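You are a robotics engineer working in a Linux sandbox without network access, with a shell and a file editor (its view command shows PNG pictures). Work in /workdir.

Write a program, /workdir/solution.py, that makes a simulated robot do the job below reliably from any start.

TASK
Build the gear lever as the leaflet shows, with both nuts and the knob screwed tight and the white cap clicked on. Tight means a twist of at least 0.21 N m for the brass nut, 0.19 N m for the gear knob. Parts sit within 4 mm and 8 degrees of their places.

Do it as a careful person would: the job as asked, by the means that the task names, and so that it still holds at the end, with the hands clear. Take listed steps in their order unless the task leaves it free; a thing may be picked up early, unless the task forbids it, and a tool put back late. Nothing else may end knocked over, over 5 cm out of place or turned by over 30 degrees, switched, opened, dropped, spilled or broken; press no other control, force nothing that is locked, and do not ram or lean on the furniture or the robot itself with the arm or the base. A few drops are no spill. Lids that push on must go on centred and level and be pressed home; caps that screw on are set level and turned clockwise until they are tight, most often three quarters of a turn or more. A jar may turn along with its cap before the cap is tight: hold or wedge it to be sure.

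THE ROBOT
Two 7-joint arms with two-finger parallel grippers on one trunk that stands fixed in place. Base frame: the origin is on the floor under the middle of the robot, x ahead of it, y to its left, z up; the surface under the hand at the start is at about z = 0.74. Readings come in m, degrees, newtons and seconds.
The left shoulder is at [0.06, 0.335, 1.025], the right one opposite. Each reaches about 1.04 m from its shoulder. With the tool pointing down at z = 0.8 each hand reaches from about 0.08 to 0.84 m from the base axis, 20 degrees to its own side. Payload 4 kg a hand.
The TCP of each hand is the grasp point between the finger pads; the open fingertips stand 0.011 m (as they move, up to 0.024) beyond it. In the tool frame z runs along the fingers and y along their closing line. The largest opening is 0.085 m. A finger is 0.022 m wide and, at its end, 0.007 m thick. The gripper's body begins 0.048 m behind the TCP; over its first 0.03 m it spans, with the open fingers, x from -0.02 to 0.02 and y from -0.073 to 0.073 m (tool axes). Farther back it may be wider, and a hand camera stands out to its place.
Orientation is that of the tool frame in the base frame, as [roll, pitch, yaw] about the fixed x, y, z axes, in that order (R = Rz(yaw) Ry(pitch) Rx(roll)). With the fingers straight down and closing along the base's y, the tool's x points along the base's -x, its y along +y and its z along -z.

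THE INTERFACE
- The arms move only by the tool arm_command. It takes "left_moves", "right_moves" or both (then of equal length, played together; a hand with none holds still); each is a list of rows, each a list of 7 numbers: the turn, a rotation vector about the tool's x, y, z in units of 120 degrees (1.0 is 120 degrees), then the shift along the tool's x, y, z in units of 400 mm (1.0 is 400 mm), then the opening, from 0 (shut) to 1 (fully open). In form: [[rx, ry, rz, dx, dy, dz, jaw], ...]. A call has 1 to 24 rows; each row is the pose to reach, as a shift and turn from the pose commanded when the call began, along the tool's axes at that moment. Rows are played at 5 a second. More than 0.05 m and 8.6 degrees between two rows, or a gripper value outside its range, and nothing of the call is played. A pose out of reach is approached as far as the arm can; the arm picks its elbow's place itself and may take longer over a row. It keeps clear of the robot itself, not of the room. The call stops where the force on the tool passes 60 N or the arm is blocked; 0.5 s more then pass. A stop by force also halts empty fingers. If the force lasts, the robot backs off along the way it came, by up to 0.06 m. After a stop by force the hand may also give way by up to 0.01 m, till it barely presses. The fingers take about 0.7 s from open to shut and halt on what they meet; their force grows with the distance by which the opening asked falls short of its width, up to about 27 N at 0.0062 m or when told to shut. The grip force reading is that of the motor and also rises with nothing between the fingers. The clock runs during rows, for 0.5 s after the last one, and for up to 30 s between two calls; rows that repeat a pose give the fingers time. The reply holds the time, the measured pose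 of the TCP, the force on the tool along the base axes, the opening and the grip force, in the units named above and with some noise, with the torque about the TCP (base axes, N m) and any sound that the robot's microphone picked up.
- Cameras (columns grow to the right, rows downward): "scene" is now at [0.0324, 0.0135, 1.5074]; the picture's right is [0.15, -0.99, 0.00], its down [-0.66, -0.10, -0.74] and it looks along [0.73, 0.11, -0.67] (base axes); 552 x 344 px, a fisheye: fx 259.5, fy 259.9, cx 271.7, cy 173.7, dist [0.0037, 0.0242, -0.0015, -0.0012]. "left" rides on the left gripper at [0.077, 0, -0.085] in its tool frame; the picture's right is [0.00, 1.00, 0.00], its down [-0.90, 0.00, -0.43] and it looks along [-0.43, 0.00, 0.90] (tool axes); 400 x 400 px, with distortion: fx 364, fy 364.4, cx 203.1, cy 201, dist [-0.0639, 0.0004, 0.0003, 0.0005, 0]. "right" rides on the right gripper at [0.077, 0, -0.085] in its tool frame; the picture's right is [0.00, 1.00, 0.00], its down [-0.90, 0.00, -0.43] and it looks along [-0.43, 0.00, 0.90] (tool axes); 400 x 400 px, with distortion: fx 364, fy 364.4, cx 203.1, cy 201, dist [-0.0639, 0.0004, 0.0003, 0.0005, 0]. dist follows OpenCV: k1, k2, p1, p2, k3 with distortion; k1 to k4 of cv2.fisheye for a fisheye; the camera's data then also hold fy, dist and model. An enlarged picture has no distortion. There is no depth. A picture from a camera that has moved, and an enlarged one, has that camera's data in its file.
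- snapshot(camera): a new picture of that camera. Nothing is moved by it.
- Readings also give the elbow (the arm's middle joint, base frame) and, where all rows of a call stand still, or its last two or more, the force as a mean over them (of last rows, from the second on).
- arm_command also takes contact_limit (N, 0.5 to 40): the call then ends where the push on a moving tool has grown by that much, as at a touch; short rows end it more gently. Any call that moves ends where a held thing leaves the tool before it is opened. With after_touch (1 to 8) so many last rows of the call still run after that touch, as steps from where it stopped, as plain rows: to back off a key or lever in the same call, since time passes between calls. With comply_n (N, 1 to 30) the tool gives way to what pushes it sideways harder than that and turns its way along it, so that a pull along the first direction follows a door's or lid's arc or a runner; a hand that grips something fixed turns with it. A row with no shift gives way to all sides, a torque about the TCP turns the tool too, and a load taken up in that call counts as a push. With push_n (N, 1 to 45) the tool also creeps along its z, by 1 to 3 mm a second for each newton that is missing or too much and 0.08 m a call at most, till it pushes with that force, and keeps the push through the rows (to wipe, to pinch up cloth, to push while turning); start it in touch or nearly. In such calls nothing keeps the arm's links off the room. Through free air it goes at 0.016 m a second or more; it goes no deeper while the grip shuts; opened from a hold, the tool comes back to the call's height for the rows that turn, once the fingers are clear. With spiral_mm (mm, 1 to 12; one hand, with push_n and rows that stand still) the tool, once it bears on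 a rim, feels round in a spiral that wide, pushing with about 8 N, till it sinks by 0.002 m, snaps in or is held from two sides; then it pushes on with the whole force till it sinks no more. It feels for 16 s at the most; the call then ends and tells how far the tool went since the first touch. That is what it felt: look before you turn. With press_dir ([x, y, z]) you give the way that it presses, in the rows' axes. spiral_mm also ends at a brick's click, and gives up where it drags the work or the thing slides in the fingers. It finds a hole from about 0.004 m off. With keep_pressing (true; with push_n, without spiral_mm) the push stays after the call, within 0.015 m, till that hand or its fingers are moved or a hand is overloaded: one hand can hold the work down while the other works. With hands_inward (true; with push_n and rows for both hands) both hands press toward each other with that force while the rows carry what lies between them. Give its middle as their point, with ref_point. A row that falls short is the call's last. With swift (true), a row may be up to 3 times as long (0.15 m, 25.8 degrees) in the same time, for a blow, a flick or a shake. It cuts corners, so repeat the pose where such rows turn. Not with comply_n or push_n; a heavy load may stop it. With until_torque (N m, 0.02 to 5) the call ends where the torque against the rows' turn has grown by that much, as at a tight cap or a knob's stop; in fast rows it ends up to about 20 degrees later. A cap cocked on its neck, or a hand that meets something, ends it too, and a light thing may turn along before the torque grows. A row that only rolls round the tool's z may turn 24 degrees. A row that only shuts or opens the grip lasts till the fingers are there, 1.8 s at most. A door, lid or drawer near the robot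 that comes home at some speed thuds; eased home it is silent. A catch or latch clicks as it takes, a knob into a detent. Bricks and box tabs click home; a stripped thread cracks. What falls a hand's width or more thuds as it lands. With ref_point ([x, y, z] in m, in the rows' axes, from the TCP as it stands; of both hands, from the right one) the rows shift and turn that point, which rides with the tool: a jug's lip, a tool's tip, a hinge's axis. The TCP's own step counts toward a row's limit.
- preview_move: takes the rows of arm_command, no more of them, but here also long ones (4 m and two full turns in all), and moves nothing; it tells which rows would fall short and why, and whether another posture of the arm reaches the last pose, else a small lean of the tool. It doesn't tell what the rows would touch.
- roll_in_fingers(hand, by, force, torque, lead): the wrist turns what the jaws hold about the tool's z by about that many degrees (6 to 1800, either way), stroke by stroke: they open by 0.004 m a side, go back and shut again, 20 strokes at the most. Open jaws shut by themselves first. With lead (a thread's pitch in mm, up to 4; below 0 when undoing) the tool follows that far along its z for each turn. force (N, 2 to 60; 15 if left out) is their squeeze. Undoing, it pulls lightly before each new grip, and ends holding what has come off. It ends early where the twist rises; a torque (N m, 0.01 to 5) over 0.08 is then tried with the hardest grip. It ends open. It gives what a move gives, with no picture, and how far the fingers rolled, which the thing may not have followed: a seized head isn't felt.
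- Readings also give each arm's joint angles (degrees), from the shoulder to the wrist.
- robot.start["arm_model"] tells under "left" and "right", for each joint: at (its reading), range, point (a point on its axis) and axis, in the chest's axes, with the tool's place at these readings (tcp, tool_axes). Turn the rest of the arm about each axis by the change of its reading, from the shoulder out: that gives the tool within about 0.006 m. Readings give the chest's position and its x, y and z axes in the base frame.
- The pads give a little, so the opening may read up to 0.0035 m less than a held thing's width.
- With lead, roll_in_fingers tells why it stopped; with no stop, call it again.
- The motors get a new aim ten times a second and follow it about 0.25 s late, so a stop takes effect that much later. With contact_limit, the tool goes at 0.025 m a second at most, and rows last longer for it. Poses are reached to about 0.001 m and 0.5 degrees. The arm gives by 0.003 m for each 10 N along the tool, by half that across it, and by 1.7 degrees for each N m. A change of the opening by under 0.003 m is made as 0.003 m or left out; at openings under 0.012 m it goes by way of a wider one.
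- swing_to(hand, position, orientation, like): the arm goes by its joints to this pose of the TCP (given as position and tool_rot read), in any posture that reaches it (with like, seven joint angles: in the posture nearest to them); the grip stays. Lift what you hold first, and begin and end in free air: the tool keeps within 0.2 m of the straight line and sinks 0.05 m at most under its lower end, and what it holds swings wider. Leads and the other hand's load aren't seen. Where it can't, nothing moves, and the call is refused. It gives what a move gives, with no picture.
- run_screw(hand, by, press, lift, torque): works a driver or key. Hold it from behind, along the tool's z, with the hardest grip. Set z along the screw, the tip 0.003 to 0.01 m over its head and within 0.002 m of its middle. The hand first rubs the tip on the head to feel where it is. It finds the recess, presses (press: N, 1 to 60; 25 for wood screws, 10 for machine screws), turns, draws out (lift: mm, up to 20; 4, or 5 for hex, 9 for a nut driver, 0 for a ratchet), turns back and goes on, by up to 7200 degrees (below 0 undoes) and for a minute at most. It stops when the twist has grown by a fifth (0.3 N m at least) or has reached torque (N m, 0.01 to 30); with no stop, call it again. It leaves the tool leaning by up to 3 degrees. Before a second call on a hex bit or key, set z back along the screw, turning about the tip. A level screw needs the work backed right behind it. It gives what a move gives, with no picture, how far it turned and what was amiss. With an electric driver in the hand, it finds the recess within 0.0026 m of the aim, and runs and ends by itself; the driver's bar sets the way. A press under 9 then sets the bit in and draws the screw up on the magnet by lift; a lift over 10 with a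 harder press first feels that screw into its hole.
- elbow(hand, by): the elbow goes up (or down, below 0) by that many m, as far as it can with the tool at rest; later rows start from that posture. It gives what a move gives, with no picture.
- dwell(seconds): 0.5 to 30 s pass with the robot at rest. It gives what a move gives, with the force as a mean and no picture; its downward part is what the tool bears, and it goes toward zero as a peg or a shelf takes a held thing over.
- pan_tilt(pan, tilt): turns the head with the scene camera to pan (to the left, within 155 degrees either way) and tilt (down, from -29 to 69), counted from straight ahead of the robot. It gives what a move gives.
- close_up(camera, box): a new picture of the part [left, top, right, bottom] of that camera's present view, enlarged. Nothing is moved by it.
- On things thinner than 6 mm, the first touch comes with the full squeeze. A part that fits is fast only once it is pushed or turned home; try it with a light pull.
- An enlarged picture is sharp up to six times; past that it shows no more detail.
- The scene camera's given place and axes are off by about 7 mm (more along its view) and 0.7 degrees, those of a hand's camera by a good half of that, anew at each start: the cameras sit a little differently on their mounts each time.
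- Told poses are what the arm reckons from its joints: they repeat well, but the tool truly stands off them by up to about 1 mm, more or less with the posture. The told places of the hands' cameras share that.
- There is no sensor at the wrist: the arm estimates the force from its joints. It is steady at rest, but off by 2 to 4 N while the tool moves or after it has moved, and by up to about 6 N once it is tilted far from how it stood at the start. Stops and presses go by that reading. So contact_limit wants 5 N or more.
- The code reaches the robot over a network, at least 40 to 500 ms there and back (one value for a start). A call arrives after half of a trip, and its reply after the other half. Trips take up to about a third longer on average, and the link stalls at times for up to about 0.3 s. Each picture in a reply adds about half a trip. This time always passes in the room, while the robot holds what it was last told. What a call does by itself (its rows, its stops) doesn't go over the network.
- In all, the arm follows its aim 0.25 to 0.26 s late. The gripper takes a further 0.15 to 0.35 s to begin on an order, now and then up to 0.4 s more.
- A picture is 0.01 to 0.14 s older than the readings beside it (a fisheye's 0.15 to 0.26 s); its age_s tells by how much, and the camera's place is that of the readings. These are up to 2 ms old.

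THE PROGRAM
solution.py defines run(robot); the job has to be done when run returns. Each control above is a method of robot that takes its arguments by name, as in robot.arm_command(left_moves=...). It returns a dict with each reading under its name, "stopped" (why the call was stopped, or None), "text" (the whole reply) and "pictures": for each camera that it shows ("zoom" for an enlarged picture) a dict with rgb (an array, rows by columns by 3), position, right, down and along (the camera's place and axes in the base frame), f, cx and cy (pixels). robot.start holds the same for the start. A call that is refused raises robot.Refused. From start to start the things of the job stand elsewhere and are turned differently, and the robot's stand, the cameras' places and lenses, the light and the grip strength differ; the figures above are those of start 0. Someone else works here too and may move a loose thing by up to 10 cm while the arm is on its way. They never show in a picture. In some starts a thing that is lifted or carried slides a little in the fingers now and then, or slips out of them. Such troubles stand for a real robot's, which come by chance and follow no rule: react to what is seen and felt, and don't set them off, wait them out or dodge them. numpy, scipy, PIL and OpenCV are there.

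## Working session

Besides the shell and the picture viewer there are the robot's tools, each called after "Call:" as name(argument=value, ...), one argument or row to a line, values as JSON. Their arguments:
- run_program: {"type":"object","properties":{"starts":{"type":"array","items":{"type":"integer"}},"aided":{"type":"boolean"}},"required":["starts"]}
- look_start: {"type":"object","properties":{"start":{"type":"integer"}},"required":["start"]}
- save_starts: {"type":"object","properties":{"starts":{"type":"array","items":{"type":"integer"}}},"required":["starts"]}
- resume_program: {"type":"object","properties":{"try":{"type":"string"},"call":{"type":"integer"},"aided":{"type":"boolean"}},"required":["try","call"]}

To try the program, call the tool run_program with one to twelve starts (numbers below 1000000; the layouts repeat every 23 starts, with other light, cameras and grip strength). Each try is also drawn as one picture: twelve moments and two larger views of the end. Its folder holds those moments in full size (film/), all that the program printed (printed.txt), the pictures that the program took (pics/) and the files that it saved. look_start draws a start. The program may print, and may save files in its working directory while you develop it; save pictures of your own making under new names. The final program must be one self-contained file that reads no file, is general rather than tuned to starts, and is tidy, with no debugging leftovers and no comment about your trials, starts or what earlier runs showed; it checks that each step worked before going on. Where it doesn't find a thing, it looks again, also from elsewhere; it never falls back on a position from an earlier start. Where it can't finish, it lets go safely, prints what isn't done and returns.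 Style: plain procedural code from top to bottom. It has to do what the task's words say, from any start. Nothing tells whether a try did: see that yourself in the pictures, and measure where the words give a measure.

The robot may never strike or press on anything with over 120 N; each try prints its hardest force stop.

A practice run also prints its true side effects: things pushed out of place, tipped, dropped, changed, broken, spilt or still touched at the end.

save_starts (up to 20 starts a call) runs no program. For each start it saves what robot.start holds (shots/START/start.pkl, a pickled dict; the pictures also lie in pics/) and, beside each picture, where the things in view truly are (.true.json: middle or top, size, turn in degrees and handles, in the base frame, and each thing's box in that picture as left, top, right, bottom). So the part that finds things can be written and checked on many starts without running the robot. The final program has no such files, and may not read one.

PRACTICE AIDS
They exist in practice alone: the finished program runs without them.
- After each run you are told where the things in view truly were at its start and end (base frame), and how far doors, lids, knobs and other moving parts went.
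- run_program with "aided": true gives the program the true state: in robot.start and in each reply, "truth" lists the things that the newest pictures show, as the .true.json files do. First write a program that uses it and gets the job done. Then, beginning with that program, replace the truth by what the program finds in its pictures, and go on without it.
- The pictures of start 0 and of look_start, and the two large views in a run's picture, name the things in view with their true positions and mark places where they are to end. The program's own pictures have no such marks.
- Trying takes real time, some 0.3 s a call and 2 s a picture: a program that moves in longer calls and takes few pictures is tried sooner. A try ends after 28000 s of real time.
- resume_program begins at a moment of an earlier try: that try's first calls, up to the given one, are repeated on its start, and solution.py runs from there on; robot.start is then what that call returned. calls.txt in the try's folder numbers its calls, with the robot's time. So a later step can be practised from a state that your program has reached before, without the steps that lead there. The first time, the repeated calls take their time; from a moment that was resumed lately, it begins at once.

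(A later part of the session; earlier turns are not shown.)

```bash
cd /workdir; ls; ls src; wc -l src/*.py; cat build.py; cat src/a_base.py src/b_shapes.py
```

```text
__pycache__
build.py
dbg.py
dev.py
ds.py
dv.py
geo.py
main.py
mont.py
mot.py
pics
rect.py
runs
shapefit.py
shapes.py
shots
solution.py
src
start0
state.pkl
state2.pkl
survey.pkl
survey0.pkl
survey1.pkl
survey10.pkl
survey11.pkl
survey2.pkl
survey3.pkl
survey4.pkl
survey5.pkl
survey6.pkl
survey7.pkl
survey8.pkl
survey9.pkl
tr.py
viz.py
a_base.py
b_shapes.py
c_vision.py
d_search.py
   78 src/a_base.py
  190 src/b_shapes.py
  118 src/c_vision.py
  205 src/d_search.py
  591 total
import glob,sys
def text(): return ''.join(open(f).read() for f in sorted(glob.glob('/workdir/src/[a-y]_*.py')))
def load():
    open('/workdir/main.py','w').write(text())
if __name__=='__main__':
    load()
    tail=open('/workdir/src/'+sys.argv[1]).read() if len(sys.argv)>1 else ''
    open('/workdir/solution.py','w').write(text()+tail)
"""Builds the gear lever of the leaflet with two arms and their hand cameras.

Every thing has a shape model. It is found by matching that shape's contours with picture edges,
gripped where a box model of the gripper has room, measured again in the hand, set in its place by
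touch, and then checked by sight. Poses are 4 x 4 matrices in m; shapes are written in mm.
A step that goes wrong raises RuntimeError and is begun anew from a fresh look.
"""
import cv2
import numpy as np
from scipy.spatial.transform import Rotation

UP = np.array([0.0, 0.0, 1.0])
TABLE = 0.74
SIDE = {'left': 1.0, 'right': -1.0}
OTHER = {'left': 'right', 'right': 'left'}
FULL_OPENING = 0.085

# What is known so far: the last readings, the cameras' calibration, where things are, what is held.
S = {}


# ---------------------------------------------------------------- poses

def unit(v):
    return v / np.maximum(np.linalg.norm(v, axis=-1, keepdims=True), 1e-12)


def shift(x, y=None, z=None):
    T = np.eye(4)
    T[:3, 3] = x if y is None else (x, y, z)
    return T


def turn(axis, degrees=1.0):
    """A turn about 'x', 'y', 'z' or a vector, whose length multiplies the angle."""
    vector = np.eye(3)['xyz'.index(axis)] if isinstance(axis, str) else np.asarray(axis, float)
    T = np.eye(4)
    T[:3, :3] = Rotation.from_rotvec(vector * degrees, degrees=True).as_matrix()
    return T


def turn_vector(T):
    return Rotation.from_matrix(T[:3, :3]).as_rotvec(degrees=True)


def placed(T, position):
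    """The same attitude at another position."""
    return shift(position - T[:3, 3]) @ T


def inverse(T):
    return np.linalg.inv(T)


def carried(T, points):
    return points @ T[:3, :3].T + T[:3, 3]


def swing(a, b):
    """The shortest turn from one unit vector to another, as a vector in degrees."""
    axis = np.cross(a, b)
    if np.linalg.norm(axis) < 1e-9:
        axis = 1e-9 * np.cross(a, [0.6, 0.48, 0.64])
    return unit(axis) * np.degrees(np.arctan2(np.linalg.norm(axis), a @ b))


def lean(axis):
    """Degrees between unit vectors and the vertical."""
    return np.degrees(np.arccos(np.clip(axis[..., 2], -1, 1)))


def heading(T):
    return np.degrees(np.arctan2(T[1, 0], T[0, 0]))


def tool_down(yaw, tilt=0.0):
    """Fingers down with the camera toward the azimuth yaw; a positive tilt lifts the camera."""
    return turn('z', yaw) @ turn('y', -tilt) @ turn('x', 180)


# ---------------------------------------------------------------- shapes

def distance_table(polygon):
    """A lookup table of the signed distance to a polygon, negative inside."""
    low, high = polygon.min(0) - 0.003, polygon.max(0) + 0.003
    cell = max(0.0002, (high - low).max() / 400)
    mask = np.zeros(np.ceil((high - low) / cell).astype(int)[::-1] + 1, np.uint8)
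    cv2.fillPoly(mask, [np.round((polygon - low) / cell * 16).astype(np.int32)], 1, shift=4)
    table = cv2.distanceTransform(1 - mask, cv2.DIST_L2, 5) - cv2.distanceTransform(mask, cv2.DIST_L2, 5) + mask
    return low, cell, table * np.float32(cell)


def counterclockwise(points):
    x, y = points.T
    return points if x @ np.roll(y, -1) > y @ np.roll(x, -1) else points[::-1]


def along_edge(a, b, spacing):
    n = max(1, round(np.linalg.norm(b - a) / spacing))
    return a + (b - a) * ((np.arange(n) + 0.5) / n)[:, None]


def spokes(radius, spacing):
    angle = np.linspace(0, 2 * np.pi, max(10, int(2 * np.pi * radius / spacing)), endpoint=False)
    return np.c_[np.cos(angle), np.sin(angle), 0 * angle]


def lathe(profile, x=0, y=0):
    """A solid of revolution from its closed outline of (radius, height).

    A solid lists its edge points, each with its direction and the normals of its two faces,
    points on its skin, and a distance table."""
    outline = counterclockwise(np.array(profile, float) / 1000)
    run = unit(np.roll(outline, -1, 0) - outline)
    normal = np.c_[run[:, 1], -run[:, 0]]
    edges, flanks, skin = [], [], []
    for i, (r, z) in enumerate(outline):
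        following = outline[(i + 1) % len(outline)]
        if r > 0:
            out = spokes(r, 0.0012)
            faces = [out * normal[k, 0] + UP * normal[k, 1] for k in (i - 1, i)]
            edges.append(np.stack([out * r + UP * z, np.cross(UP, out)] + faces, 1))
        if normal[i, 0] > 1e-3:
            flanks += [[*point, *normal[i]] for point in along_edge(outline[i], following, 0.0012)]
        if normal[i, 0] > -1e-3:
            skin += [spokes(a, 0.004) * a + UP * b for a, b in along_edge(outline[i], following, 0.004)]
    return {'at': np.array([x, y, 0]) / 1000, 'edges': np.concatenate(edges), 'flanks': np.array(flanks),
            'skin': np.concatenate(skin), 'table': distance_table(np.where(outline[:, :1] > 0, outline, outline - [0.003, 0]))}


def prism(corners, foot, top, spacing=1.2):
    """An upright solid from its ground plan and two heights."""
    outline = counterclockwise(np.array(corners, float) / 1000)
    low, high = (np.c_[outline, np.full(len(outline), z / 1000)] for z in (foot, top))
    normal = np.cross(unit(np.roll(low, -1, 0) - low), UP)
    edges = []
    for i in range(len(low)):
        for a, b, face in ((high[i - 1], high[i], UP), (low[i - 1], low[i], -UP), (low[i], high[i], normal[i])):
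            edges += [[point, unit(b - a), face, normal[i - 1]] for point in along_edge(a, b, spacing / 1000)]
    edges = np.array(edges)
    return {'at': np.zeros(3), 'span': (foot / 1000, top / 1000), 'edges': edges,
            'skin': edges[::2, 0], 'table': distance_table(outline)}


def box(length, width, foot, top, x=0, y=0, spacing=1.2):
    return prism([(x + a * length / 2, y + b * width / 2) for a, b in ((-1, -1), (1, -1), (1, 1), (-1, 1))], foot, top, spacing)


def peg(radius, foot, top, x, y):
    return lathe([(0, foot), (radius, foot), (radius, top), (0, top)], x, y)


def arc(x, y, radius, first, last):
    return [(x + radius * np.cos(a), y + radius * np.sin(a)) for a in np.radians(np.linspace(first, last, 9))]


def doubled(half):
    """A whole outline from its half, by a half turn."""
    return np.r_[half, -np.array(half)]


def make_shapes():
    """The solids of every thing, with its foot at the origin as it stands when built in."""
    seat = [(9, 0), (19, 0), (20, 1), (20, 16), (19, 17), (16.3, 17), (15.2, 15.8), (14.2, 11.7), (12.2, 8), (9, 4.8)]
    ball = [(15 * np.sin(a), 39.5 - 15 * np.cos(a)) for a in np.radians(np.linspace(20, 157, 13))]
    shaft = lathe([(0, 25.4)] + ball + [(5.8, 138), (5, 138.5), (5, 151.2), (4.2, 152), (0, 152)])
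    stud = [(0, 16), (10.9, 16), (10.9, 44.2), (10.1, 45), (3.95, 45), (3.95, 103.2), (3.15, 104), (0, 104)]
    flange = doubled(arc(54, 0, 15, -66, 66) + [(22.3, 29.6)] + arc(0, 42, 10, 38, 142) + [(-22.3, 29.6)])
    board = box(240, 230, 0, 10, spacing=3)
    return {
        'housing': [box(180, 120, 0, 12, spacing=3), prism(flange, 12, 16, 2), box(51.8, 51.8, 16, 38),
                    lathe([(20.3, 38), (24.35, 38), (24.35, 41), (21.5, 41), (20.3, 40)]), box(14.6, 6.6, 37.9, 38.01),
                    lathe(stud, -54), lathe(stud, 54), peg(4.6, 16, 19.8, 0, -42), peg(4.6, 16, 19.8, 0, 42)],
        'first board': [board, box(25, 17, 10, 30, -80, 74), box(7, 51, 10, 18, 6.5, 68), box(7, 51, 10, 18, 70.5, 68)]
                       + [peg(r, 10, 22, x, y) for r, x, y in ((3, -25, -3.5), (3, 65, -3.5), (4.5, -75, -70), (5.5, 0, -70), (5.5, 75, -70))],
        'second board': [board] + [peg(r, 10, 22, x, y) for r, x, y in ((4, -40, 77), (11.5, -75, 4), (4.5, 5, -1),
                                                                        (5.3, 75, -75), (3, -80, -75), (3, -10, -75))],
        'tray': [box(310, 390, 0, 40, spacing=4)],
        'shirts': [box(286, 350, 0, 30, spacing=6)],
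        'leaflet': [box(420, 300, -3, 0, y=150, spacing=4)],
        'cream seat': [lathe(seat)],
        'lever': [shaft, box(14, 6, 0, 26, spacing=0.7)],
        'blue seat': [lathe([(r, 17 - z) for r, z in seat])],
        'cushion': [lathe([(8, 0), (18, 0), (19, 1), (19, 8), (18, 9), (8, 9), (6.5, 7.5), (6.5, 1.5)])],
        'spacer': [lathe([(5.3, 0), (7.4, 0), (8, 0.6), (8, 36.4), (7.4, 37), (5.3, 37), (4.5, 36.2), (4.5, 0.8)])],
        'plate': [prism(doubled(arc(54, 0, 12, -75, 75) + arc(0, 0, 26, 75, 105)), 0, 6),
                  lathe([(9, 6), (15, 6), (15, 17), (9, 17)]), peg(4.7, 5.9, 6.01, -54, 0), peg(4.7, 5.9, 6.01, 54, 0)],
        'nut': [lathe([(5, 0), (9, 0), (9, 4), (13.3, 4), (14, 4.7), (14, 14.3), (13.3, 15), (5, 15), (4.3, 14.3), (4.3, 0.7)])],
        'boot': [lathe([(15.5, 0), (23, 0), (24, 1), (24, 9), (18.5, 12.4), (21.3, 16), (14.8, 20), (17.2, 23.5), (10.5, 27),
                        (11, 28), (11, 31), (10, 32), (6.8, 32), (6.8, 20), (15.5, 11)])],
        'collar': [lathe([(6.5, 0), (10, 0), (10, 12), (16.4, 12), (17, 12.6), (17, 15.4), (16.4, 16), (6.5, 16)])],
        'spring': [lathe([(6.7, 0), (8.5, 0), (8.5, 18), (6.7, 18)])],
        'knob': [lathe([(5.3, 0), (12, 0), (13, 1), (14.5, 6), (19.3, 14), (21.5, 20), (21.5, 26), (20, 30), (17.3, 33.5),
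                        (15.5, 34), (6, 34), (6, 39), (5, 40), (0, 40), (0, 15), (5.3, 15)])],
        'cap': [lathe([(7.3, 0), (15, 0), (15, 9.7), (13.7, 11), (0, 11), (0, 6.5), (6.2, 6.5), (6.2, 1.1)])]}


SHAPES = make_shapes()


def skin_of(solids):
    return np.concatenate([solid['skin'] + solid['at'] for solid in solids])


def middle_of(name):
    """The middle of a part's height on its axis."""
    return UP * max(solid['edges'][:, 0, 2].max() for solid in SHAPES[name]) / 2


def depth(solids, points):
    """The signed distance of points from a set of solids, negative inside."""
    result = np.full(points.shape[:-1], np.inf)
    for solid in solids:
        low, cell, table = solid['table']
        x, y, z = np.moveaxis(points - solid['at'], -1, 0)
        a, b = (x, y) if 'span' in solid else (np.hypot(x, y), z)
        a, b = (a - low[0]) / cell, (b - low[1]) / cell
        column, row = np.clip(a, 0, table.shape[1] - 1), np.clip(b, 0, table.shape[0] - 1)
        d = table[(row + 0.5).astype(int), (column + 0.5).astype(int)] + cell * np.maximum(abs(a - column), abs(b - row))
        if 'span' in solid:
            d = np.maximum(d, np.maximum(solid['span'][0] - z, z - solid['span'][1]))
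        result = np.minimum(result, d)
    return result


def contours(solids, eye, thin=1, others=()):
    """The edges that eye sees: points, their directions, and which of them lie on an outline."""
    found = []
    for solid in solids:
        e = eye - solid['at']
        point, run, face, next_face = np.moveaxis(solid['edges'][::thin], 1, 0)
        first, second = ((e - point) * face).sum(1) > 0, ((e - point) * next_face).sum(1) > 0
        keep = (first != second) | (first & second & ((face * next_face).sum(1) < 0.78))
        found.append((point[keep] + solid['at'], run[keep], (first != second)[keep]))
        if 'flanks' in solid:
            r, z, nr, nz = solid['flanks'][::thin].T
            cosine = (nr * r - nz * (e[2] - z)) / (nr * max(np.hypot(e[0], e[1]), 1e-9))
            r, z, nr, nz, cosine = (v[np.abs(cosine) < 1, None] for v in (r, z, nr, nz, cosine))
            for way in (-1, 1):
                angle = np.arctan2(e[1], e[0]) + way * np.arccos(cosine)
                out = np.c_[np.cos(angle), np.sin(angle), 0 * angle]
                found.append((solid['at'] + out * r + UP * z, UP * nr - out * nz, np.ones(len(r), bool)))
    points, runs, rims = (np.concatenate(column) for column in zip(*found))
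    sight = unit(eye - points)
    steps = np.cumsum(np.minimum(0.0006 * 1.2 ** np.arange(32), 0.006))[::thin, None]
    clear = depth([*solids, *others], points[:, None] + sight[:, None] * steps).min(1) > -0.0002
    clear &= np.abs((sight * runs).sum(1)) < 0.95
    return points[clear], runs[clear], rims[clear]


def fingertip(opening):
    """How far the fingertips stand beyond the TCP."""
    return np.sqrt(0.05715 ** 2 - (opening / 2 - 0.0052) ** 2) - 0.0324


def gripper_boxes(opening):
    """Middles and half sizes of boxes round the gripper's +y half in the tool frame, the finger's three first."""
    y, tip = opening * 500, fingertip(opening) * 1000
    spans = np.array([[(-11, 11), (y, y + 7.5), (tip - 37.5, tip)],
                      [(-7.5, 7.5), (y, y + 13.5), (tip - 45, tip - 6)],
                      [(-13.5, 13.5), (y, y + 31), (tip - 55, tip - 39)],
                      [(-19.5, 19.5), (max(y / 2, 7), 63 + y / 3.5), (-95, tip - 52)],
                      [(-20, 20), (-40, 40), (-100, -48)],
                      [(-62, 38), (-38, 38), (-130, -80)],
                      [(30, 97), (-16, 16), (-120, -84)],
                      [(-45, 82), (-45, 45), (-175, -130)],
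                      [(-48, 48), (-48, 48), (-340, -175)]]) / 1000
    return spans.mean(2), (spans[..., 1] - spans[..., 0]) / 2
```

```bash
cd /workdir; cat src/c_vision.py src/d_search.py
```

```text
# ---------------------------------------------------------------- pictures and edge fitting

def told_camera(picture):
    T = shift(np.array(picture['position']))
    T[:3, :3] = Rotation.from_matrix(np.array([picture['right'], picture['down'], picture['along']]).T).as_matrix()
    return T


def camera(view):
    """The pose of a view's camera, corrected by the calibration of its mount."""
    fix = S['mount'][view['hand']]
    return view['told'] @ shift(fix[:3]) @ turn(np.degrees(fix[3:]))


def project(view, points):
    local = carried(inverse(camera(view)), points)
    return view['centre'] + view['f'] * local[..., :2] / np.maximum(local[..., 2:], 1e-3)


def in_picture(view, pixels):
    return ((pixels > 3) & (pixels < np.array(view['rgb'].shape[1::-1]) - 4)).all(-1)


def sample(image, pixels):
    flat = pixels.reshape(-1, pixels.shape[-2], 2).astype(np.float32)
    return cv2.remap(image, flat, None, cv2.INTER_LINEAR).reshape(pixels.shape[:-1] + image.shape[2:])


def behind_grippers(view, points):
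    """Which points the grippers hide in a view."""
    hidden = np.zeros(len(points), bool)
    for tool, opening in view['grippers']:
        middle, half = gripper_boxes(opening)
        middle, half = np.r_[middle[:5], middle[:4] * [1, -1, 1]], np.r_[half[:5], half[:4]] + [0.0005, 0, 0.0005]
        eye = carried(inverse(tool), camera(view)[:3, 3])
        ray = carried(inverse(tool), points)[:, None] - eye + 1e-9
        near, far = (middle - eye) / ray - half / np.abs(ray), (middle - eye) / ray + half / np.abs(ray)
        hidden |= (np.maximum(near.max(2), 0) < np.minimum(far.min(2), 1)).any(1)
    return hidden


def gradients(view):
    if 'slopes' not in view:
        smooth = cv2.GaussianBlur(np.log(cv2.GaussianBlur(view['rgb'].astype(np.float32), (0, 0), 0.7) + 45), (0, 0), 0.7)
        view['slopes'] = [cv2.Sobel(smooth, cv2.CV_32F, 1 - k, k, scale=0.125) for k in (0, 1)]
    return view['slopes']


def seen_contours(view, solids, pose, thin, others=()):
    """The contour points of a shape that a view shows, in the base frame."""
    points, runs, rims = contours(solids, carried(inverse(pose), camera(view)[:3, 3]), thin, others)
    points, runs = carried(pose, points), runs @ pose[:3, :3].T
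    pixels = project(view, points)
    keep = in_picture(view, pixels) & ~behind_grippers(view, points)
    if 'covered' in view and keep.any():
        keep &= sample(view['covered'], pixels[None])[0] == 0
    return points[keep], runs[keep], rims[keep]


def edge_matches(view, points, runs, reach):
    """Pairs contour points with the nearest picture edge across them.

    Gives the direction across, the edge's offset along it in m, and the trust in each pair."""
    eye = camera(view)
    pixels = project(view, points)
    across = unit(np.cross(runs, points - eye[:3, 3]))
    normal = unit((across @ eye[:3, :3])[:, :2])
    scale = ((project(view, points + 1e-4 * across) - pixels) * normal).sum(1) / 1e-4
    width = max(reach * np.median(scale), 0.8)
    steps = np.arange(-np.ceil(2.5 * width) - 1, np.ceil(2.5 * width) + 2)
    gx, gy = (sample(g, pixels[:, None] + steps[:, None] * normal[:, None]) for g in gradients(view))
    nx, ny = normal[:, 0, None, None], normal[:, 1, None, None]
    strong = np.sqrt(((gx * nx + gy * ny) ** 2).sum(2))
    aslant = ((gx * ny - gy * nx) ** 2).sum(2)[:, 1:-1]
    before, here, after = strong[:, :-2], strong[:, 1:-1], strong[:, 2:]
    peak = (here > before) & (here >= after)
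    where = steps[1:-1] + np.where(peak, 0.5 * (before - after) / np.minimum(before - 2 * here + after, -1e-9), 0)
    trust = peak * here ** 2 / (here ** 2 + 6 * aslant + 0.02 ** 2) * np.exp(-0.5 * (where / width) ** 2)
    best = np.arange(len(points)), trust.argmax(1)
    return across, where[best] / scale, trust[best]


def fit(solids, pose, views, loose, reach=2.0, frame=np.eye(4), pivot=(0, 0, 0), others=(), mount=None):
    """Moves a shape till its contours lie on the views' edges; gives the pose and how well they agree.

    loose: how far (mm, degrees) its pivot may shift and turn along and about the axes of frame.
    reach: how far (mm) edges are sought at first. others: solids in its own frame that may hide it.
    mount: a hand whose camera mount is corrected along with it."""
    first = pose = pose @ shift(pivot)
    spread = np.r_[np.array(loose[:3]) / 1000, np.radians(loose[3:]), [0.005, 0.005, 0.008], [0.008] * 3]
    axes = np.kron(np.diag([1.0, 1, 0, 0]), frame[:3, :3].T) + np.diag([0.0] * 6 + [1.0] * 6)
    stiffness = axes.T @ np.diag(spread ** -2.0) @ axes
    while True:
        gone = np.r_[(pose - first)[:3, 3], np.radians(turn_vector(pose @ inverse(first))), S['mount'].get(mount, np.zeros(6))]
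        H, g, agreed, counted = stiffness.copy(), -stiffness @ gone, 0.0, 10.0
        for view in views:
            points, runs, rims = seen_contours(view, solids, pose @ inverse(shift(pivot)), 2 if reach > 0.5 else 1, others)
            if len(points) < 5:
                continue
            across, offset, trust = edge_matches(view, points, runs, reach / 1000)
            J = np.c_[across, np.cross(points - pose[:3, 3], across), np.zeros((len(points), 6))]
            if view['hand'] == mount:
                eye = camera(view)
                J[:, 6:] = -np.c_[across @ eye[:3, :3], np.cross(points - eye[:3, 3], across) @ eye[:3, :3]]
            weight = trust / (0.0005 + reach / 1000) ** 2
            H += J.T @ (J * weight[:, None])
            g += J.T @ (weight * offset)
            agreed += trust @ (0.3 + 0.7 * rims)
            counted += (0.3 + 0.7 * rims).sum()
        step = np.linalg.solve(H, g)
        pose = placed(turn(np.degrees(step[3:6])) @ pose, pose[:3, 3] + step[:3])
        if mount:
            S['mount'][mount] = S['mount'][mount] + step[6:]
        if reach <= 0.3:
            return pose @ inverse(shift(pivot)), agreed / counted
        reach = max(0.3, reach * 0.75)


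# ---------------------------------------------------------------- finding things

# The colour of each thing, and the share of it that shows this colour at least. Steel mirrors the rest.
COLOURS = {'housing': ('blue', 0.3), 'first board': ('yellow', 0.5), 'second board': ('yellow', 0.5),
           'tray': ('pale', 0.3), 'shirts': ('blue', 0.7), 'leaflet': ('pale', 0.5),
           'blue seat': ('blue', 0.7), 'collar': ('red', 0.7), 'boot': ('black', 0.8), 'knob': ('black', 0.7),
           'cushion': ('black', 0.7), 'cap': ('pale', 0.7), 'cream seat': ('pale', 0.4), 'lever': ('steel', 0.3),
           'plate': ('warm', 0.5), 'nut': ('warm', 0.7), 'spacer': ('steel', 0.2), 'spring': ('warm', 0.6)}
FIXTURES = ('housing', 'first board', 'second board', 'tray', 'shirts', 'leaflet')
KEYED = ('lever', 'plate')


def colour_gains(views):
    """The channel gains that undo a camera's colour cast, from the boards: the yellowest large area."""
    pixels = np.concatenate([cv2.blur(view['rgb'], (8, 8))[::8, ::8].reshape(-1, 3) for view in views]) + 1.0
    ratios = pixels / pixels[:, 1:2]
    ratios = ratios[(ratios[:, 2] < 0.8) & (pixels[:, 1] > 50)]
    if len(ratios) < 100:
        return np.ones(3)
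    warmth = np.log(ratios[:, 0] * ratios[:, 2])
    return np.array([1.11, 1.0, 0.6]) / np.median(ratios[np.abs(warmth - np.percentile(warmth, 8)) < 0.04], 0)


def colour_mask(view, colour):
    if 'colours' not in view:
        r, g, b = np.moveaxis(np.log(cv2.blur(view['rgb'], (3, 3)) * np.float32(S['gains'][view['hand']]) + 12), 2, 0)
        red, blue, light = r - g, b - g, g - np.percentile(g[::4, ::4], 70)
        grey = (np.abs(red) < 0.15) & (blue > -0.24) & (blue < 0.15)
        view['colours'] = {'yellow': (np.abs(red - 0.1) < 0.06) & (np.abs(blue + 0.46) < 0.07), 'blue': blue - red > 0.28,
                           'red': (red > 0.45) & (blue > -0.25), 'black': grey & (light < -0.55), 'steel': grey,
                           'pale': grey & (light > -1.0), 'warm': (blue < -0.2) & (red < 0.55)}
    return view['colours'][colour]


def flesh(name):
    """Some points spread through a thing, where its colour is to be seen."""
    if ('flesh', name) not in S:
        solids = SHAPES[name][:1]
        skin = skin_of(solids)
        points = np.random.default_rng(0).uniform(skin.min(0), skin.max(0), (2000, 3))
        S['flesh', name] = points[depth(solids, points) < -0.0003][:40]
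    return S['flesh', name]


def colour_match(name, pose, views):
    """From 0 to 1: how far a thing at this pose has its colour in the views."""
    colour, share = COLOURS[name]
    points, seen = carried(pose, flesh(name)), [np.zeros(0)]
    for view in views:
        pixels = project(view, points)
        column, row = pixels[in_picture(view, pixels) & ~behind_grippers(view, points)].astype(int).T
        seen.append(colour_mask(view, colour)[row, column])
    seen = np.concatenate(seen)
    return min(1.0, seen.sum() / (share * max(len(seen), 5)))


def edge_maps(view, slack):
    """The picture in cells of slack (m): how strong an edge runs near each cell, for eight directions."""
    if ('maps', slack) not in view:
        gx, gy = gradients(view)
        xx, yy, xy = (gx * gx).sum(2), (gy * gy).sum(2), (gx * gy).sum(2)
        strength, angle = (xx + yy) / (xx + yy + 0.03 ** 2), np.arctan2(2 * xy, xx - yy)
        cell = max(1, round(0.6 * slack * view['f'] / view['distance']))
        brush = np.ones((2 * cell + 1,) * 2, np.uint8)
        maps = np.array([cv2.dilate(strength * np.maximum(0, np.cos(angle - k * np.pi / 4)), brush)[cell // 2::cell, cell // 2::cell]
                         for k in range(8)])
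        view['maps', slack] = cell, np.pad(maps - 0.6 * np.sort(maps, 0)[2], ((0, 0), (1, 1), (1, 1)))
    return view['maps', slack]


def templates(name, attitudes, sight):
    """For each attitude, 64 contour points and their directions as seen along sight."""
    is_round = name not in FIXTURES and name != 'plate'
    points, runs = [], []
    for T in attitudes:
        x, y, z = sight @ T[:3, :3]
        polar = round(np.degrees(np.arccos(np.clip(z, -1, 1))) / 6) * 6 if is_round else 180 * int(z < 0)
        if (name, polar) not in S:
            eye = turn('y', polar)[:3, 2] * (0.35 if is_round else 3.0) + middle_of(name)
            point, run, rim = contours(SHAPES[name][:1] if is_round else SHAPES[name], eye)
            weight = np.cumsum(0.3 + 0.7 * rim)
            chosen = np.searchsorted(weight, (np.arange(64) + 0.5) / 64 * weight[-1])
            S[name, polar] = point[chosen], run[chosen]
        c, s = unit(np.array([x + 1e-9, y])) if is_round else (1, 0)
        axes = T[:3, :3] @ [[c, -s, 0], [s, c, 0], [0, 0, 1]]
        points.append(S[name, polar][0] @ axes.T + T[:3, 3])
        runs.append(S[name, polar][1] @ axes.T)
    return np.array(points), np.array(runs)


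def match(name, attitudes, spots, views, slack):
    """How well the thing's contours meet edges, for each of some neighbouring spots and each attitude."""
    total, count = np.zeros((2, len(spots), len(attitudes)), np.float32)
    middle = spots.mean(0)
    for view in views:
        eye = camera(view)
        if name not in FIXTURES and not (in_picture(view, project(view, middle)) and not behind_grippers(view, middle[None])[0]):
            continue
        points, runs = templates(name, attitudes, unit(eye[:3, 3] - middle))
        normal = np.cross(runs, points + middle - eye[:3, 3]) @ eye[:3, :3]
        cell, maps = edge_maps(view, slack)
        height, width = maps.shape[1:]
        layer = (np.round(np.arctan2(normal[..., 1], normal[..., 0]) * 8 / np.pi).astype(np.int32) % 8) * (height * width)
        offsets = np.moveaxis(points @ eye[:3, :3], 2, 0).astype(np.float32)
        scale, (left, top) = np.float32(view['f'] / cell), np.float32((view['centre'] + 0.5) / cell + 1)
        for i, (x, y, z) in enumerate(carried(inverse(eye), spots).astype(np.float32)):
            zoom = scale / np.maximum(offsets[2] + z, 0.01)
            column = np.clip((offsets[0] + x) * zoom + left, 0, width - 1).astype(np.int32)
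            row = np.clip((offsets[1] + y) * zoom + top, 0, height - 1).astype(np.int32)
            response = maps.take(layer + row * width + column)
            total[i] += response.sum(1)
            count[i] += np.count_nonzero(response, 1)
    return total / (count + (60 if name in FIXTURES else 15))


def resting(name, tilts):
    """The attitudes in which a part may lie with these tilts, each over the origin."""
    attitudes = []
    for tilt in tilts:
        steps = 90 if name == 'lever' else max(1, round(18 * np.sin(np.radians(tilt)) ** 0.6))
        turns = [turn('z', a) @ turn('y', tilt) for a in np.arange(steps) * 360 / steps]
        if name == 'plate':
            turns = [turn('z', a) @ turn(axis, tilt) for a in range(0, 360 if tilt else 180, 5) for axis in ('xy' if tilt else 'x')]
        for T in turns:
            T = T @ shift(-middle_of(name))
            foot = carried(T, skin_of(SHAPES[name])[::3])[:, 2].min()
            lifts = (0.0, 0.01, 0.018) if tilt == 0 else (0.001, 0.009)
            attitudes += [shift(0, 0, lift - foot) @ T for lift in lifts]
    return attitudes


def grid(low, high, pitch):
    x, y = np.meshgrid(np.arange(low[0], high[0], pitch), np.arange(low[1], high[1], pitch))
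    return np.c_[x.ravel(), y.ravel(), np.full(x.size, TABLE)]


def likely_spots(name, spots, views):
    """Those spots round which some view shows enough of the thing's colour and, for a part, of edges."""
    colour, share = COLOURS[name]
    radius = np.linalg.norm(flesh(name)[:, :2], axis=1).mean() + 0.004
    likely = np.zeros(len(spots), bool)
    for view in views:
        size = (int(2 * radius * view['f'] / view['distance']) + 1,) * 2
        good = cv2.blur(colour_mask(view, colour).astype(np.float32), size) > 0.4 * share
        if name not in FIXTURES:
            edges = sum((g * g).sum(2) for g in gradients(view)) > 0.03 ** 2
            good &= cv2.blur(edges.astype(np.float32), (int(1.3 * size[0]),) * 2) > 0.03
        pixels = project(view, spots + UP * 0.018)
        seen = in_picture(view, pixels)
        seen[seen] = good[pixels[seen, 1].astype(int), pixels[seen, 0].astype(int)]
        seen[seen] = ~behind_grippers(view, spots[seen])
        likely |= seen
    return spots[likely]


def guesses(name, attitudes, spots, views, slack, many):
    """The best distinct poses of a coarse search over spots and attitudes."""
    if len(spots) == 0:
        return []
    tiles = np.unique((spots[:, :2] - spots[:, :2].min(0)) // (40 * slack), axis=0, return_inverse=True)[1].ravel()
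    scores = np.zeros((len(spots), len(attitudes)), np.float32)
    for tile in np.unique(tiles):
        scores[tiles == tile] = match(name, attitudes, spots[tiles == tile], views, slack)
    axes = np.array(attitudes)[:, :3, 0 if name in FIXTURES or name == 'plate' else 2]
    poses = []
    while len(poses) < many and scores.max() > 0.1:
        i, k = np.unravel_index(scores.argmax(), scores.shape)
        poses.append(shift(spots[i]) @ attitudes[k])
        scores[np.ix_(np.linalg.norm(spots - spots[i], axis=1) < 5 * slack, axes @ axes[k] > 0.85)] = 0
    return poses


def find_fixture(name, views):
    """The pose of one of the large things on the table and how well it shows."""
    tilt = turn('x', 60 if name == 'leaflet' else 0)
    yaws = range(0, 360, 4) if name == 'leaflet' else range(0, 90 if 'board' in name else 180, 4)
    spots = likely_spots(name, grid((0.35, -0.85), (1.0, 0.85), 0.008), views)
    best = None, 0.0
    for guess in guesses(name, [turn('z', yaw) @ tilt for yaw in yaws], spots, views, 0.006, 4):
        for quarter in range(4 if 'board' in name else 1):
            pose, score = fit(SHAPES[name], guess @ turn('z', 90 * quarter), views, (15, 15, 0.1, 0.01, 0.01, 5), 6.0)
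            best = max(best, (pose, score * colour_match(name, pose, views)), key=lambda found: found[1])
    return best


def judged(name, guess, views, reach=2.5):
    """Fits a part from a guess; gives its pose and how well it shows there."""
    pose, score = fit(SHAPES[name], guess, views, (6, 6, 5, 15, 15, 15), reach, pivot=middle_of(name))
    foot = carried(pose, skin_of(SHAPES[name]))[:, 2].min()
    return pose, score * colour_match(name, pose, views) * (foot > TABLE - 0.004)


def find_part(name, spots, views, sure=0.5):
    """The best pose of a part over these spots and how well it shows. Upright ones are tried first."""
    spots = likely_spots(name, spots, views)
    best = None, 0.0
    stages = {'lever': [(95,)], 'plate': [(0,), (20,), (170,)]}.get(name, [(0,), (20, 40, 65, 90, 115, 135, 155, 180)])
    for tilts in stages:
        for guess in guesses(name, resting(name, tilts), spots, views, 0.002, 3 if tilts == (0,) else 6):
            best = max(best, judged(name, guess, views), key=lambda found: found[1])
        if best[1] > sure:
            break
    return best
```

```bash
cd /workdir; cat mot.py; cat dv.py; cat /tmp/b.py; cat /tmp/t1.py; cat dbg.py; cat tr.py
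```

```text
import numpy as np
from scipy.spatial.transform import Rotation

UP = np.array([0.0, 0.0, 1.0])
SIDE = {'left': 1.0, 'right': -1.0}
S = {}

def unit(v):
    return v / np.maximum(np.linalg.norm(v, axis=-1, keepdims=True), 1e-12)

def turn(axis, degrees):
    return Rotation.from_rotvec(np.asarray(axis, float) * np.radians(degrees)).as_matrix()

def tool_axes(yaw, tilt=0.0):
    """Fingers down, camera toward the azimuth yaw; a positive tilt lifts the camera."""
    return turn(UP, yaw) @ turn([0, 1, 0], -tilt) @ np.diag([1.0, -1.0, -1.0])

def swing_between(a, b):
    axis = np.cross(a, b)
    if np.linalg.norm(axis) < 1e-9:
        return np.eye(3) if a @ b > 0 else turn(unit(np.cross(a, [0.6, 0.48, 0.64])), 180)
    return turn(unit(axis), np.degrees(np.arctan2(np.linalg.norm(axis), a @ b)))

def call(name, **args):
    reply = getattr(S['robot'], name)(**args)
    if 'left_position' in reply:
        S['now'] = reply
    return reply

def tcp(hand):
    now = S['now']
    return np.array(now[hand + '_position']), Rotation.from_euler('xyz', now[hand + '_tool_rot'], degrees=True).as_matrix()

def posture(hand, p, R):
    """Joint angles (degrees) of a comfortable posture for the pose, and its cost (inf if out of reach)."""
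    upper, fore, wrist = 0.4207, 0.3143, 0.3095
    mirror = np.array([1.0, SIDE[hand], 1.0])
    x, z = R[:, 0] * mirror, R[:, 2] * mirror
    reach = p * mirror - wrist * z - np.array([0.06, 0.335, 1.025])
    d = np.linalg.norm(reach)
    if not 0.27 < d < upper + fore - 0.012:
        return None, np.inf
    along = reach / d
    above = unit(UP - along * along[2])
    swivel = np.radians(np.arange(-30.0, 76.0, 7.5))[:, None]
    foot = (upper ** 2 - fore ** 2 + d * d) / (2 * d)
    elbow = foot * along + np.sqrt(upper ** 2 - foot ** 2) * (np.cos(swivel) * above + np.sin(swivel) * np.cross(above, along))
    frame = np.tile(np.eye(3), (len(swivel), 1, 1))
    q = []
    for link in (elbow / upper, (reach - elbow) / fore, np.tile(z, (len(swivel), 1))):
        v = np.einsum('nij,ni->nj', frame, link)
        a, b = np.arctan2(v[:, 1], v[:, 0]), np.arccos(np.clip(v[:, 2], -1, 1))
        frame = frame @ Rotation.from_euler('ZY', np.c_[a, b]).as_matrix()
        q += [a, b]
    v = np.einsum('nij,i->nj', frame, -x)
    q = np.degrees(np.stack(q + [np.arctan2(v[:, 1], v[:, 0])], 1)) * [-1, 1, 1, 1, 1, 1, 1]
    room = np.array([150, 120, 150, 140, 115, 112, 162]) - np.abs(q)
    cost = ((np.degrees(swivel[:, 0]) - 20) / 50) ** 2 + (np.maximum(0, 1 - room / 25) ** 2).sum(1) + np.maximum(0, 1 - q[:, 5] / 25) * 2
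    cost[(room < 0).any(1)] = np.inf
    best = int(np.argmin(cost))
    return q[best], cost[best] + max(0.0, (d - 0.69) / 0.03) ** 2

def play(hand, poses, opening=None, **options):
    """Sends TCP poses as rows, in as many calls as it takes; returns the last reply."""
    if opening is not None:
        S['jaw'][hand] = float(np.clip(opening / 0.085, 0, 1))
    p0, R0 = tcp(hand)
    while poses:
        rows = []
        for p, R in poses[:24]:
            spin = Rotation.from_matrix(R0.T @ R).as_rotvec(degrees=True)
            if rows and np.linalg.norm(spin) > 150:
                break
            rows.append([*(spin / 120), *(R0.T @ (p - p0) / 0.4), S['jaw'][hand]])
        reply = call('arm_command', **{hand + '_moves': np.array(rows).tolist()}, **options)
        if reply['stopped']:
            break
        p0, R0 = poses[len(rows) - 1]
        poses = poses[len(rows):]
    return reply

def line(start, end, step=0.04, roll=None):
    """Poses along a straight line; the tool's z swings the short way while the tool rolls about it."""
    (p0, R0), (p1, R1) = start, end
    swing = Rotation.from_matrix(swing_between(R0[:, 2], R1[:, 2])).as_rotvec(degrees=True)
    if roll is None:
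        roll = roll_between(R0, R1)
    n = int(np.ceil(max(np.linalg.norm(p1 - p0) / step, np.hypot(np.linalg.norm(swing), roll) / 7.8, 1)))
    return [(p0 + (p1 - p0) * t, turn(swing, t) @ R0 @ turn(UP, roll * t)) for t in np.arange(1, n + 1) / n]

def roll_between(R0, R1):
    M = (swing_between(R0[:, 2], R1[:, 2]) @ R0).T @ R1
    return np.degrees(np.arctan2(M[1, 0], M[0, 0]))

def move(hand, p, R=None, step=0.04, opening=None, **options):
    """A straight move that rolls the wrist the way its last joint allows."""
    start = tcp(hand)
    R = start[1] if R is None else R
    roll = roll_between(start[1], R)
    q, cost = posture(hand, np.asarray(p, float), R)
    if np.isfinite(cost):
        wanted = SIDE[hand] * (q[6] - S['now'][hand + '_joint angles'][6])
        roll += 360 * np.round((wanted - roll) / 360)
    poses = line(start, (np.asarray(p, float), R), step, roll)
    return play(hand, poses + poses[-1:], opening, **options)

def jaws(hand, opening):
    return play(hand, [tcp(hand)], opening)
import mot, time, pickle, numpy as np
from shapes import *
from viz import *
NAMES={'lever housing':'housing','gear lever':'lever','cream ball seat':'cream seat','blue ball seat':'blue seat','rubber cushion':'cushion','cover plate':'plate','cover spacer':'spacer','lever boot':'boot','reverse collar':'collar','collar spring':'spring','brass nut':'nut','gear knob':'knob','gate cap':'cap'}
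SH=make_shapes()
def init(robot):
    S.update(robot=robot,now=robot.start,jaw={h:min(1.0,robot.start[h+'_width']/0.085) for h in SIDE},mount={h:np.zeros(6) for h in SIDE})
def truths(r):
    T={}
    for t in r.get('truth',[]): T.setdefault(NAMES.get(t['name'],t['name']),[]).append(t)
    return T
def snap(h):
    r=call('snapshot',camera=h); return r['pictures'][h], truths(r)
def st(h):
    r=S['now']; return '%s %s F%s w%.4f g%.1f %s'%(r[h+'_position'],r[h+'_tool_rot'],r[h+'_contact_force'],r[h+'_width'],r[h+'_gripper_force'],r['stopped'] or '')
def look(h,P,size):
    p,R=tcp(h); c=p+R@[0.077,0,-0.085]; A=R@np.array([[0,1,0],[-0.9026,0,-0.4305],[-0.4305,0,0.9026]]).T
    x,y,z=(np.array(P)-c)@A; x/=z; y/=z
    k=1-0.0639*(x*x+y*y); s=min(200,364*size/z/2)
    u=np.clip(200+364*x*k,s,400-s); v=np.clip(200+364*y*k,s,400-s)
    r=call('close_up',camera=h,box=[int(u-s),int(v-s),int(u+s),int(v+s)]); S['truth']=truths(r)
    return make_view(r['pictures']['zoom'],h)
def campose(target,dist,R):
    along=R@np.array([-0.4305,0,0.9026]); c=np.array(target)-along*dist
    return c-R@np.array([0.077,0,-0.085])
def tip(w): return -0.0324+np.sqrt(0.05715**2-(w/2-0.0052)**2)
def calibrate(h,pose):
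    c=pose[0]+[0,0,0.05]; sg=SIDE[h]; V=[]
    az=np.degrees(np.arctan2(c[1]-0.335*sg,c[0]-0.06))
    for roll,lean,dist in ((0,35,0.22),(-100*sg,20,0.27),(100*sg,20,0.27),(0,50,0.4)):
        R2=tool_axes(az,lean)@turn(UP,roll)
        move(h,campose(c,dist,R2),R2); V.append(look(h,c,0.19))
    pose,sc=fit(SH['housing'],pose,V,(10,10,0.02,0.01,0.01,5),reaches=(4,3,3,2,2,1.5,1,1,.6,.6,.4,.3,.3),mount=h)
    print('cal',h,pose[0].round(4),round(sc,2),(S['mount'][h]*1000).round(1))
    return pose
def save(name,img): cv2.imwrite(name+'.png',img)
import sys; sys.path.insert(0,'/workdir')
from dbg import *; import ds
old=pickle.load(open('/workdir/survey.pkl','rb'))
def stitch(quads):
    f=quads[0]['f']; out=np.zeros((780,780,3),np.float32)
    for q in quads:
        k=f/q['f']; M=np.array([[k,0,390-k*q['cx']],[0,k,390-k*q['cy']]])
        new=cv2.warpAffine(q['rgb'],M,(780,780),borderMode=cv2.BORDER_REPLICATE).astype(np.float32)
        own=cv2.warpAffine(np.ones(q['rgb'].shape[:2],np.uint8),M,(780,780),flags=cv2.INTER_NEAREST)>0
        both=own&(out[...,0]>0)
        if both.any(): new*=out[both].mean()/new[both].mean()
        out[own]=new[own]+0.01
    return np.clip(out,0,255).astype(np.uint8)
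for s in range(12):
    L=ds.log(s); q=[p for p in L if p['tag']=='quad']; V=[]
    for i in range(0,len(q),4):
        p=q[i]; h=p['hand']; T=shift(np.array(p['now'][h+'_position'])); T[:3,:3]=Rotation.from_euler('xyz',p['now'][h+'_tool_rot'],degrees=True).as_matrix()
        V.append(dict(hand=h,rgb=stitch(q[i:i+4]),f=p['f'],centre=np.array([390.,390.]),told=told_camera(p),grippers=[(T,0.085)],distance=0.45))
    pickle.dump(dict(V=V,T=old[s]['T'],mount=old[s]['mount']),open(f'/workdir/survey{s}.pkl','wb'))
import sys; sys.path.insert(0,'/workdir')
from dbg import *
for s in map(int,sys.argv[1:]):
    D=pickle.load(open(f'/workdir/survey{s}.pkl','rb')); V=D['V']; S['mount']=D['mount']
    S['gains']={h:colour_gains([v for v in V if v['hand']==h]) for h in SIDE}
    out=[]
    for n in FIXTURES:
        t0=time.time(); pose,sc=find_fixture(n,V); ts=[t for t in D['T'] if NAMES.get(t['name'])==n]
        if pose is None: out.append(n+' None'); continue
        e=min([np.linalg.norm((carried(pose,np.array([0,0.193,0])) if n=='leaflet' else pose[:3,3])[:2]-t['centre'][:2])*1000 for t in ts] or [-1])
        out.append('%s %.2f e%.0f y%.0f %.1fs'%(n,sc,e,heading(pose)-(ts[0]['yaw'] if ts else 0),time.time()-t0))
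    print(s,' | '.join(out),flush=True)
import build; build.load()
import pickle,time,glob,sys
from main import *
import main
from mont import mont
NAMES={'lever housing':'housing','gear lever':'lever','cream ball seat':'cream seat','blue ball seat':'blue seat','rubber cushion':'cushion','cover plate':'plate','cover spacer':'spacer','lever boot':'boot','reverse collar':'collar','collar spring':'spring','brass nut':'nut','gear knob':'knob','gate cap':'cap','first yellow parts board':'first board','second yellow parts board':'second board','wash basket':'tray','folded work t-shirt':'shirts','gear lever leaflet':'leaflet'}
def draw(view,solids,pose,img=None,sc=1,col=(0,255,0),others=()):
    if img is None: img=cv2.resize(view['rgb'][:,:,::-1],None,fx=sc,fy=sc,interpolation=cv2.INTER_CUBIC).copy()
    pts,_,rim=seen_contours(view,solids,pose,1,others)
    for (u,v),r in zip((project(view,pts)+0.5)*sc-0.5,rim):
        cv2.circle(img,(int(round(u)),int(round(v))),0 if sc<2 else 1,col if r else (255,0,255),-1)
    return img
def crop(view,P,size,out=200):
    u=project(view,np.array(P)); d=carried(inverse(camera(view)),np.array(P))[2]; k=out/(view['f']*size/d)
    M=np.array([[k,0,out/2-k*u[0]],[0,k,out/2-k*u[1]]])
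    v={kk:vv for kk,vv in view.items() if kk in('hand','told','grippers','distance')}
    v.update(rgb=cv2.warpAffine(view['rgb'],M,(out,out),flags=cv2.INTER_CUBIC),f=view['f']*k,centre=k*view['centre']+M[:,2]); return v
import json,sys,glob
def truth(d):
    out={}
    L=[]
    for f in sorted(glob.glob(d+'/pics/000_*.true.json')):
        j=json.load(open(f))
        j=j if isinstance(j,list) else j['things']
        for t in j:
            k=(t['name'],tuple(t['centre']))
            if k not in out: out[k]=t
    return list(out.values())
if __name__=='__main__':
    for s in sys.argv[1:]:
        print('start',s)
        for t in truth('shots/'+s): print('  %-28s'%t['name'],t['centre'],t.get('yaw'),t.get('tilt'),t['size'] if 'board' in t['name'] else '')
```

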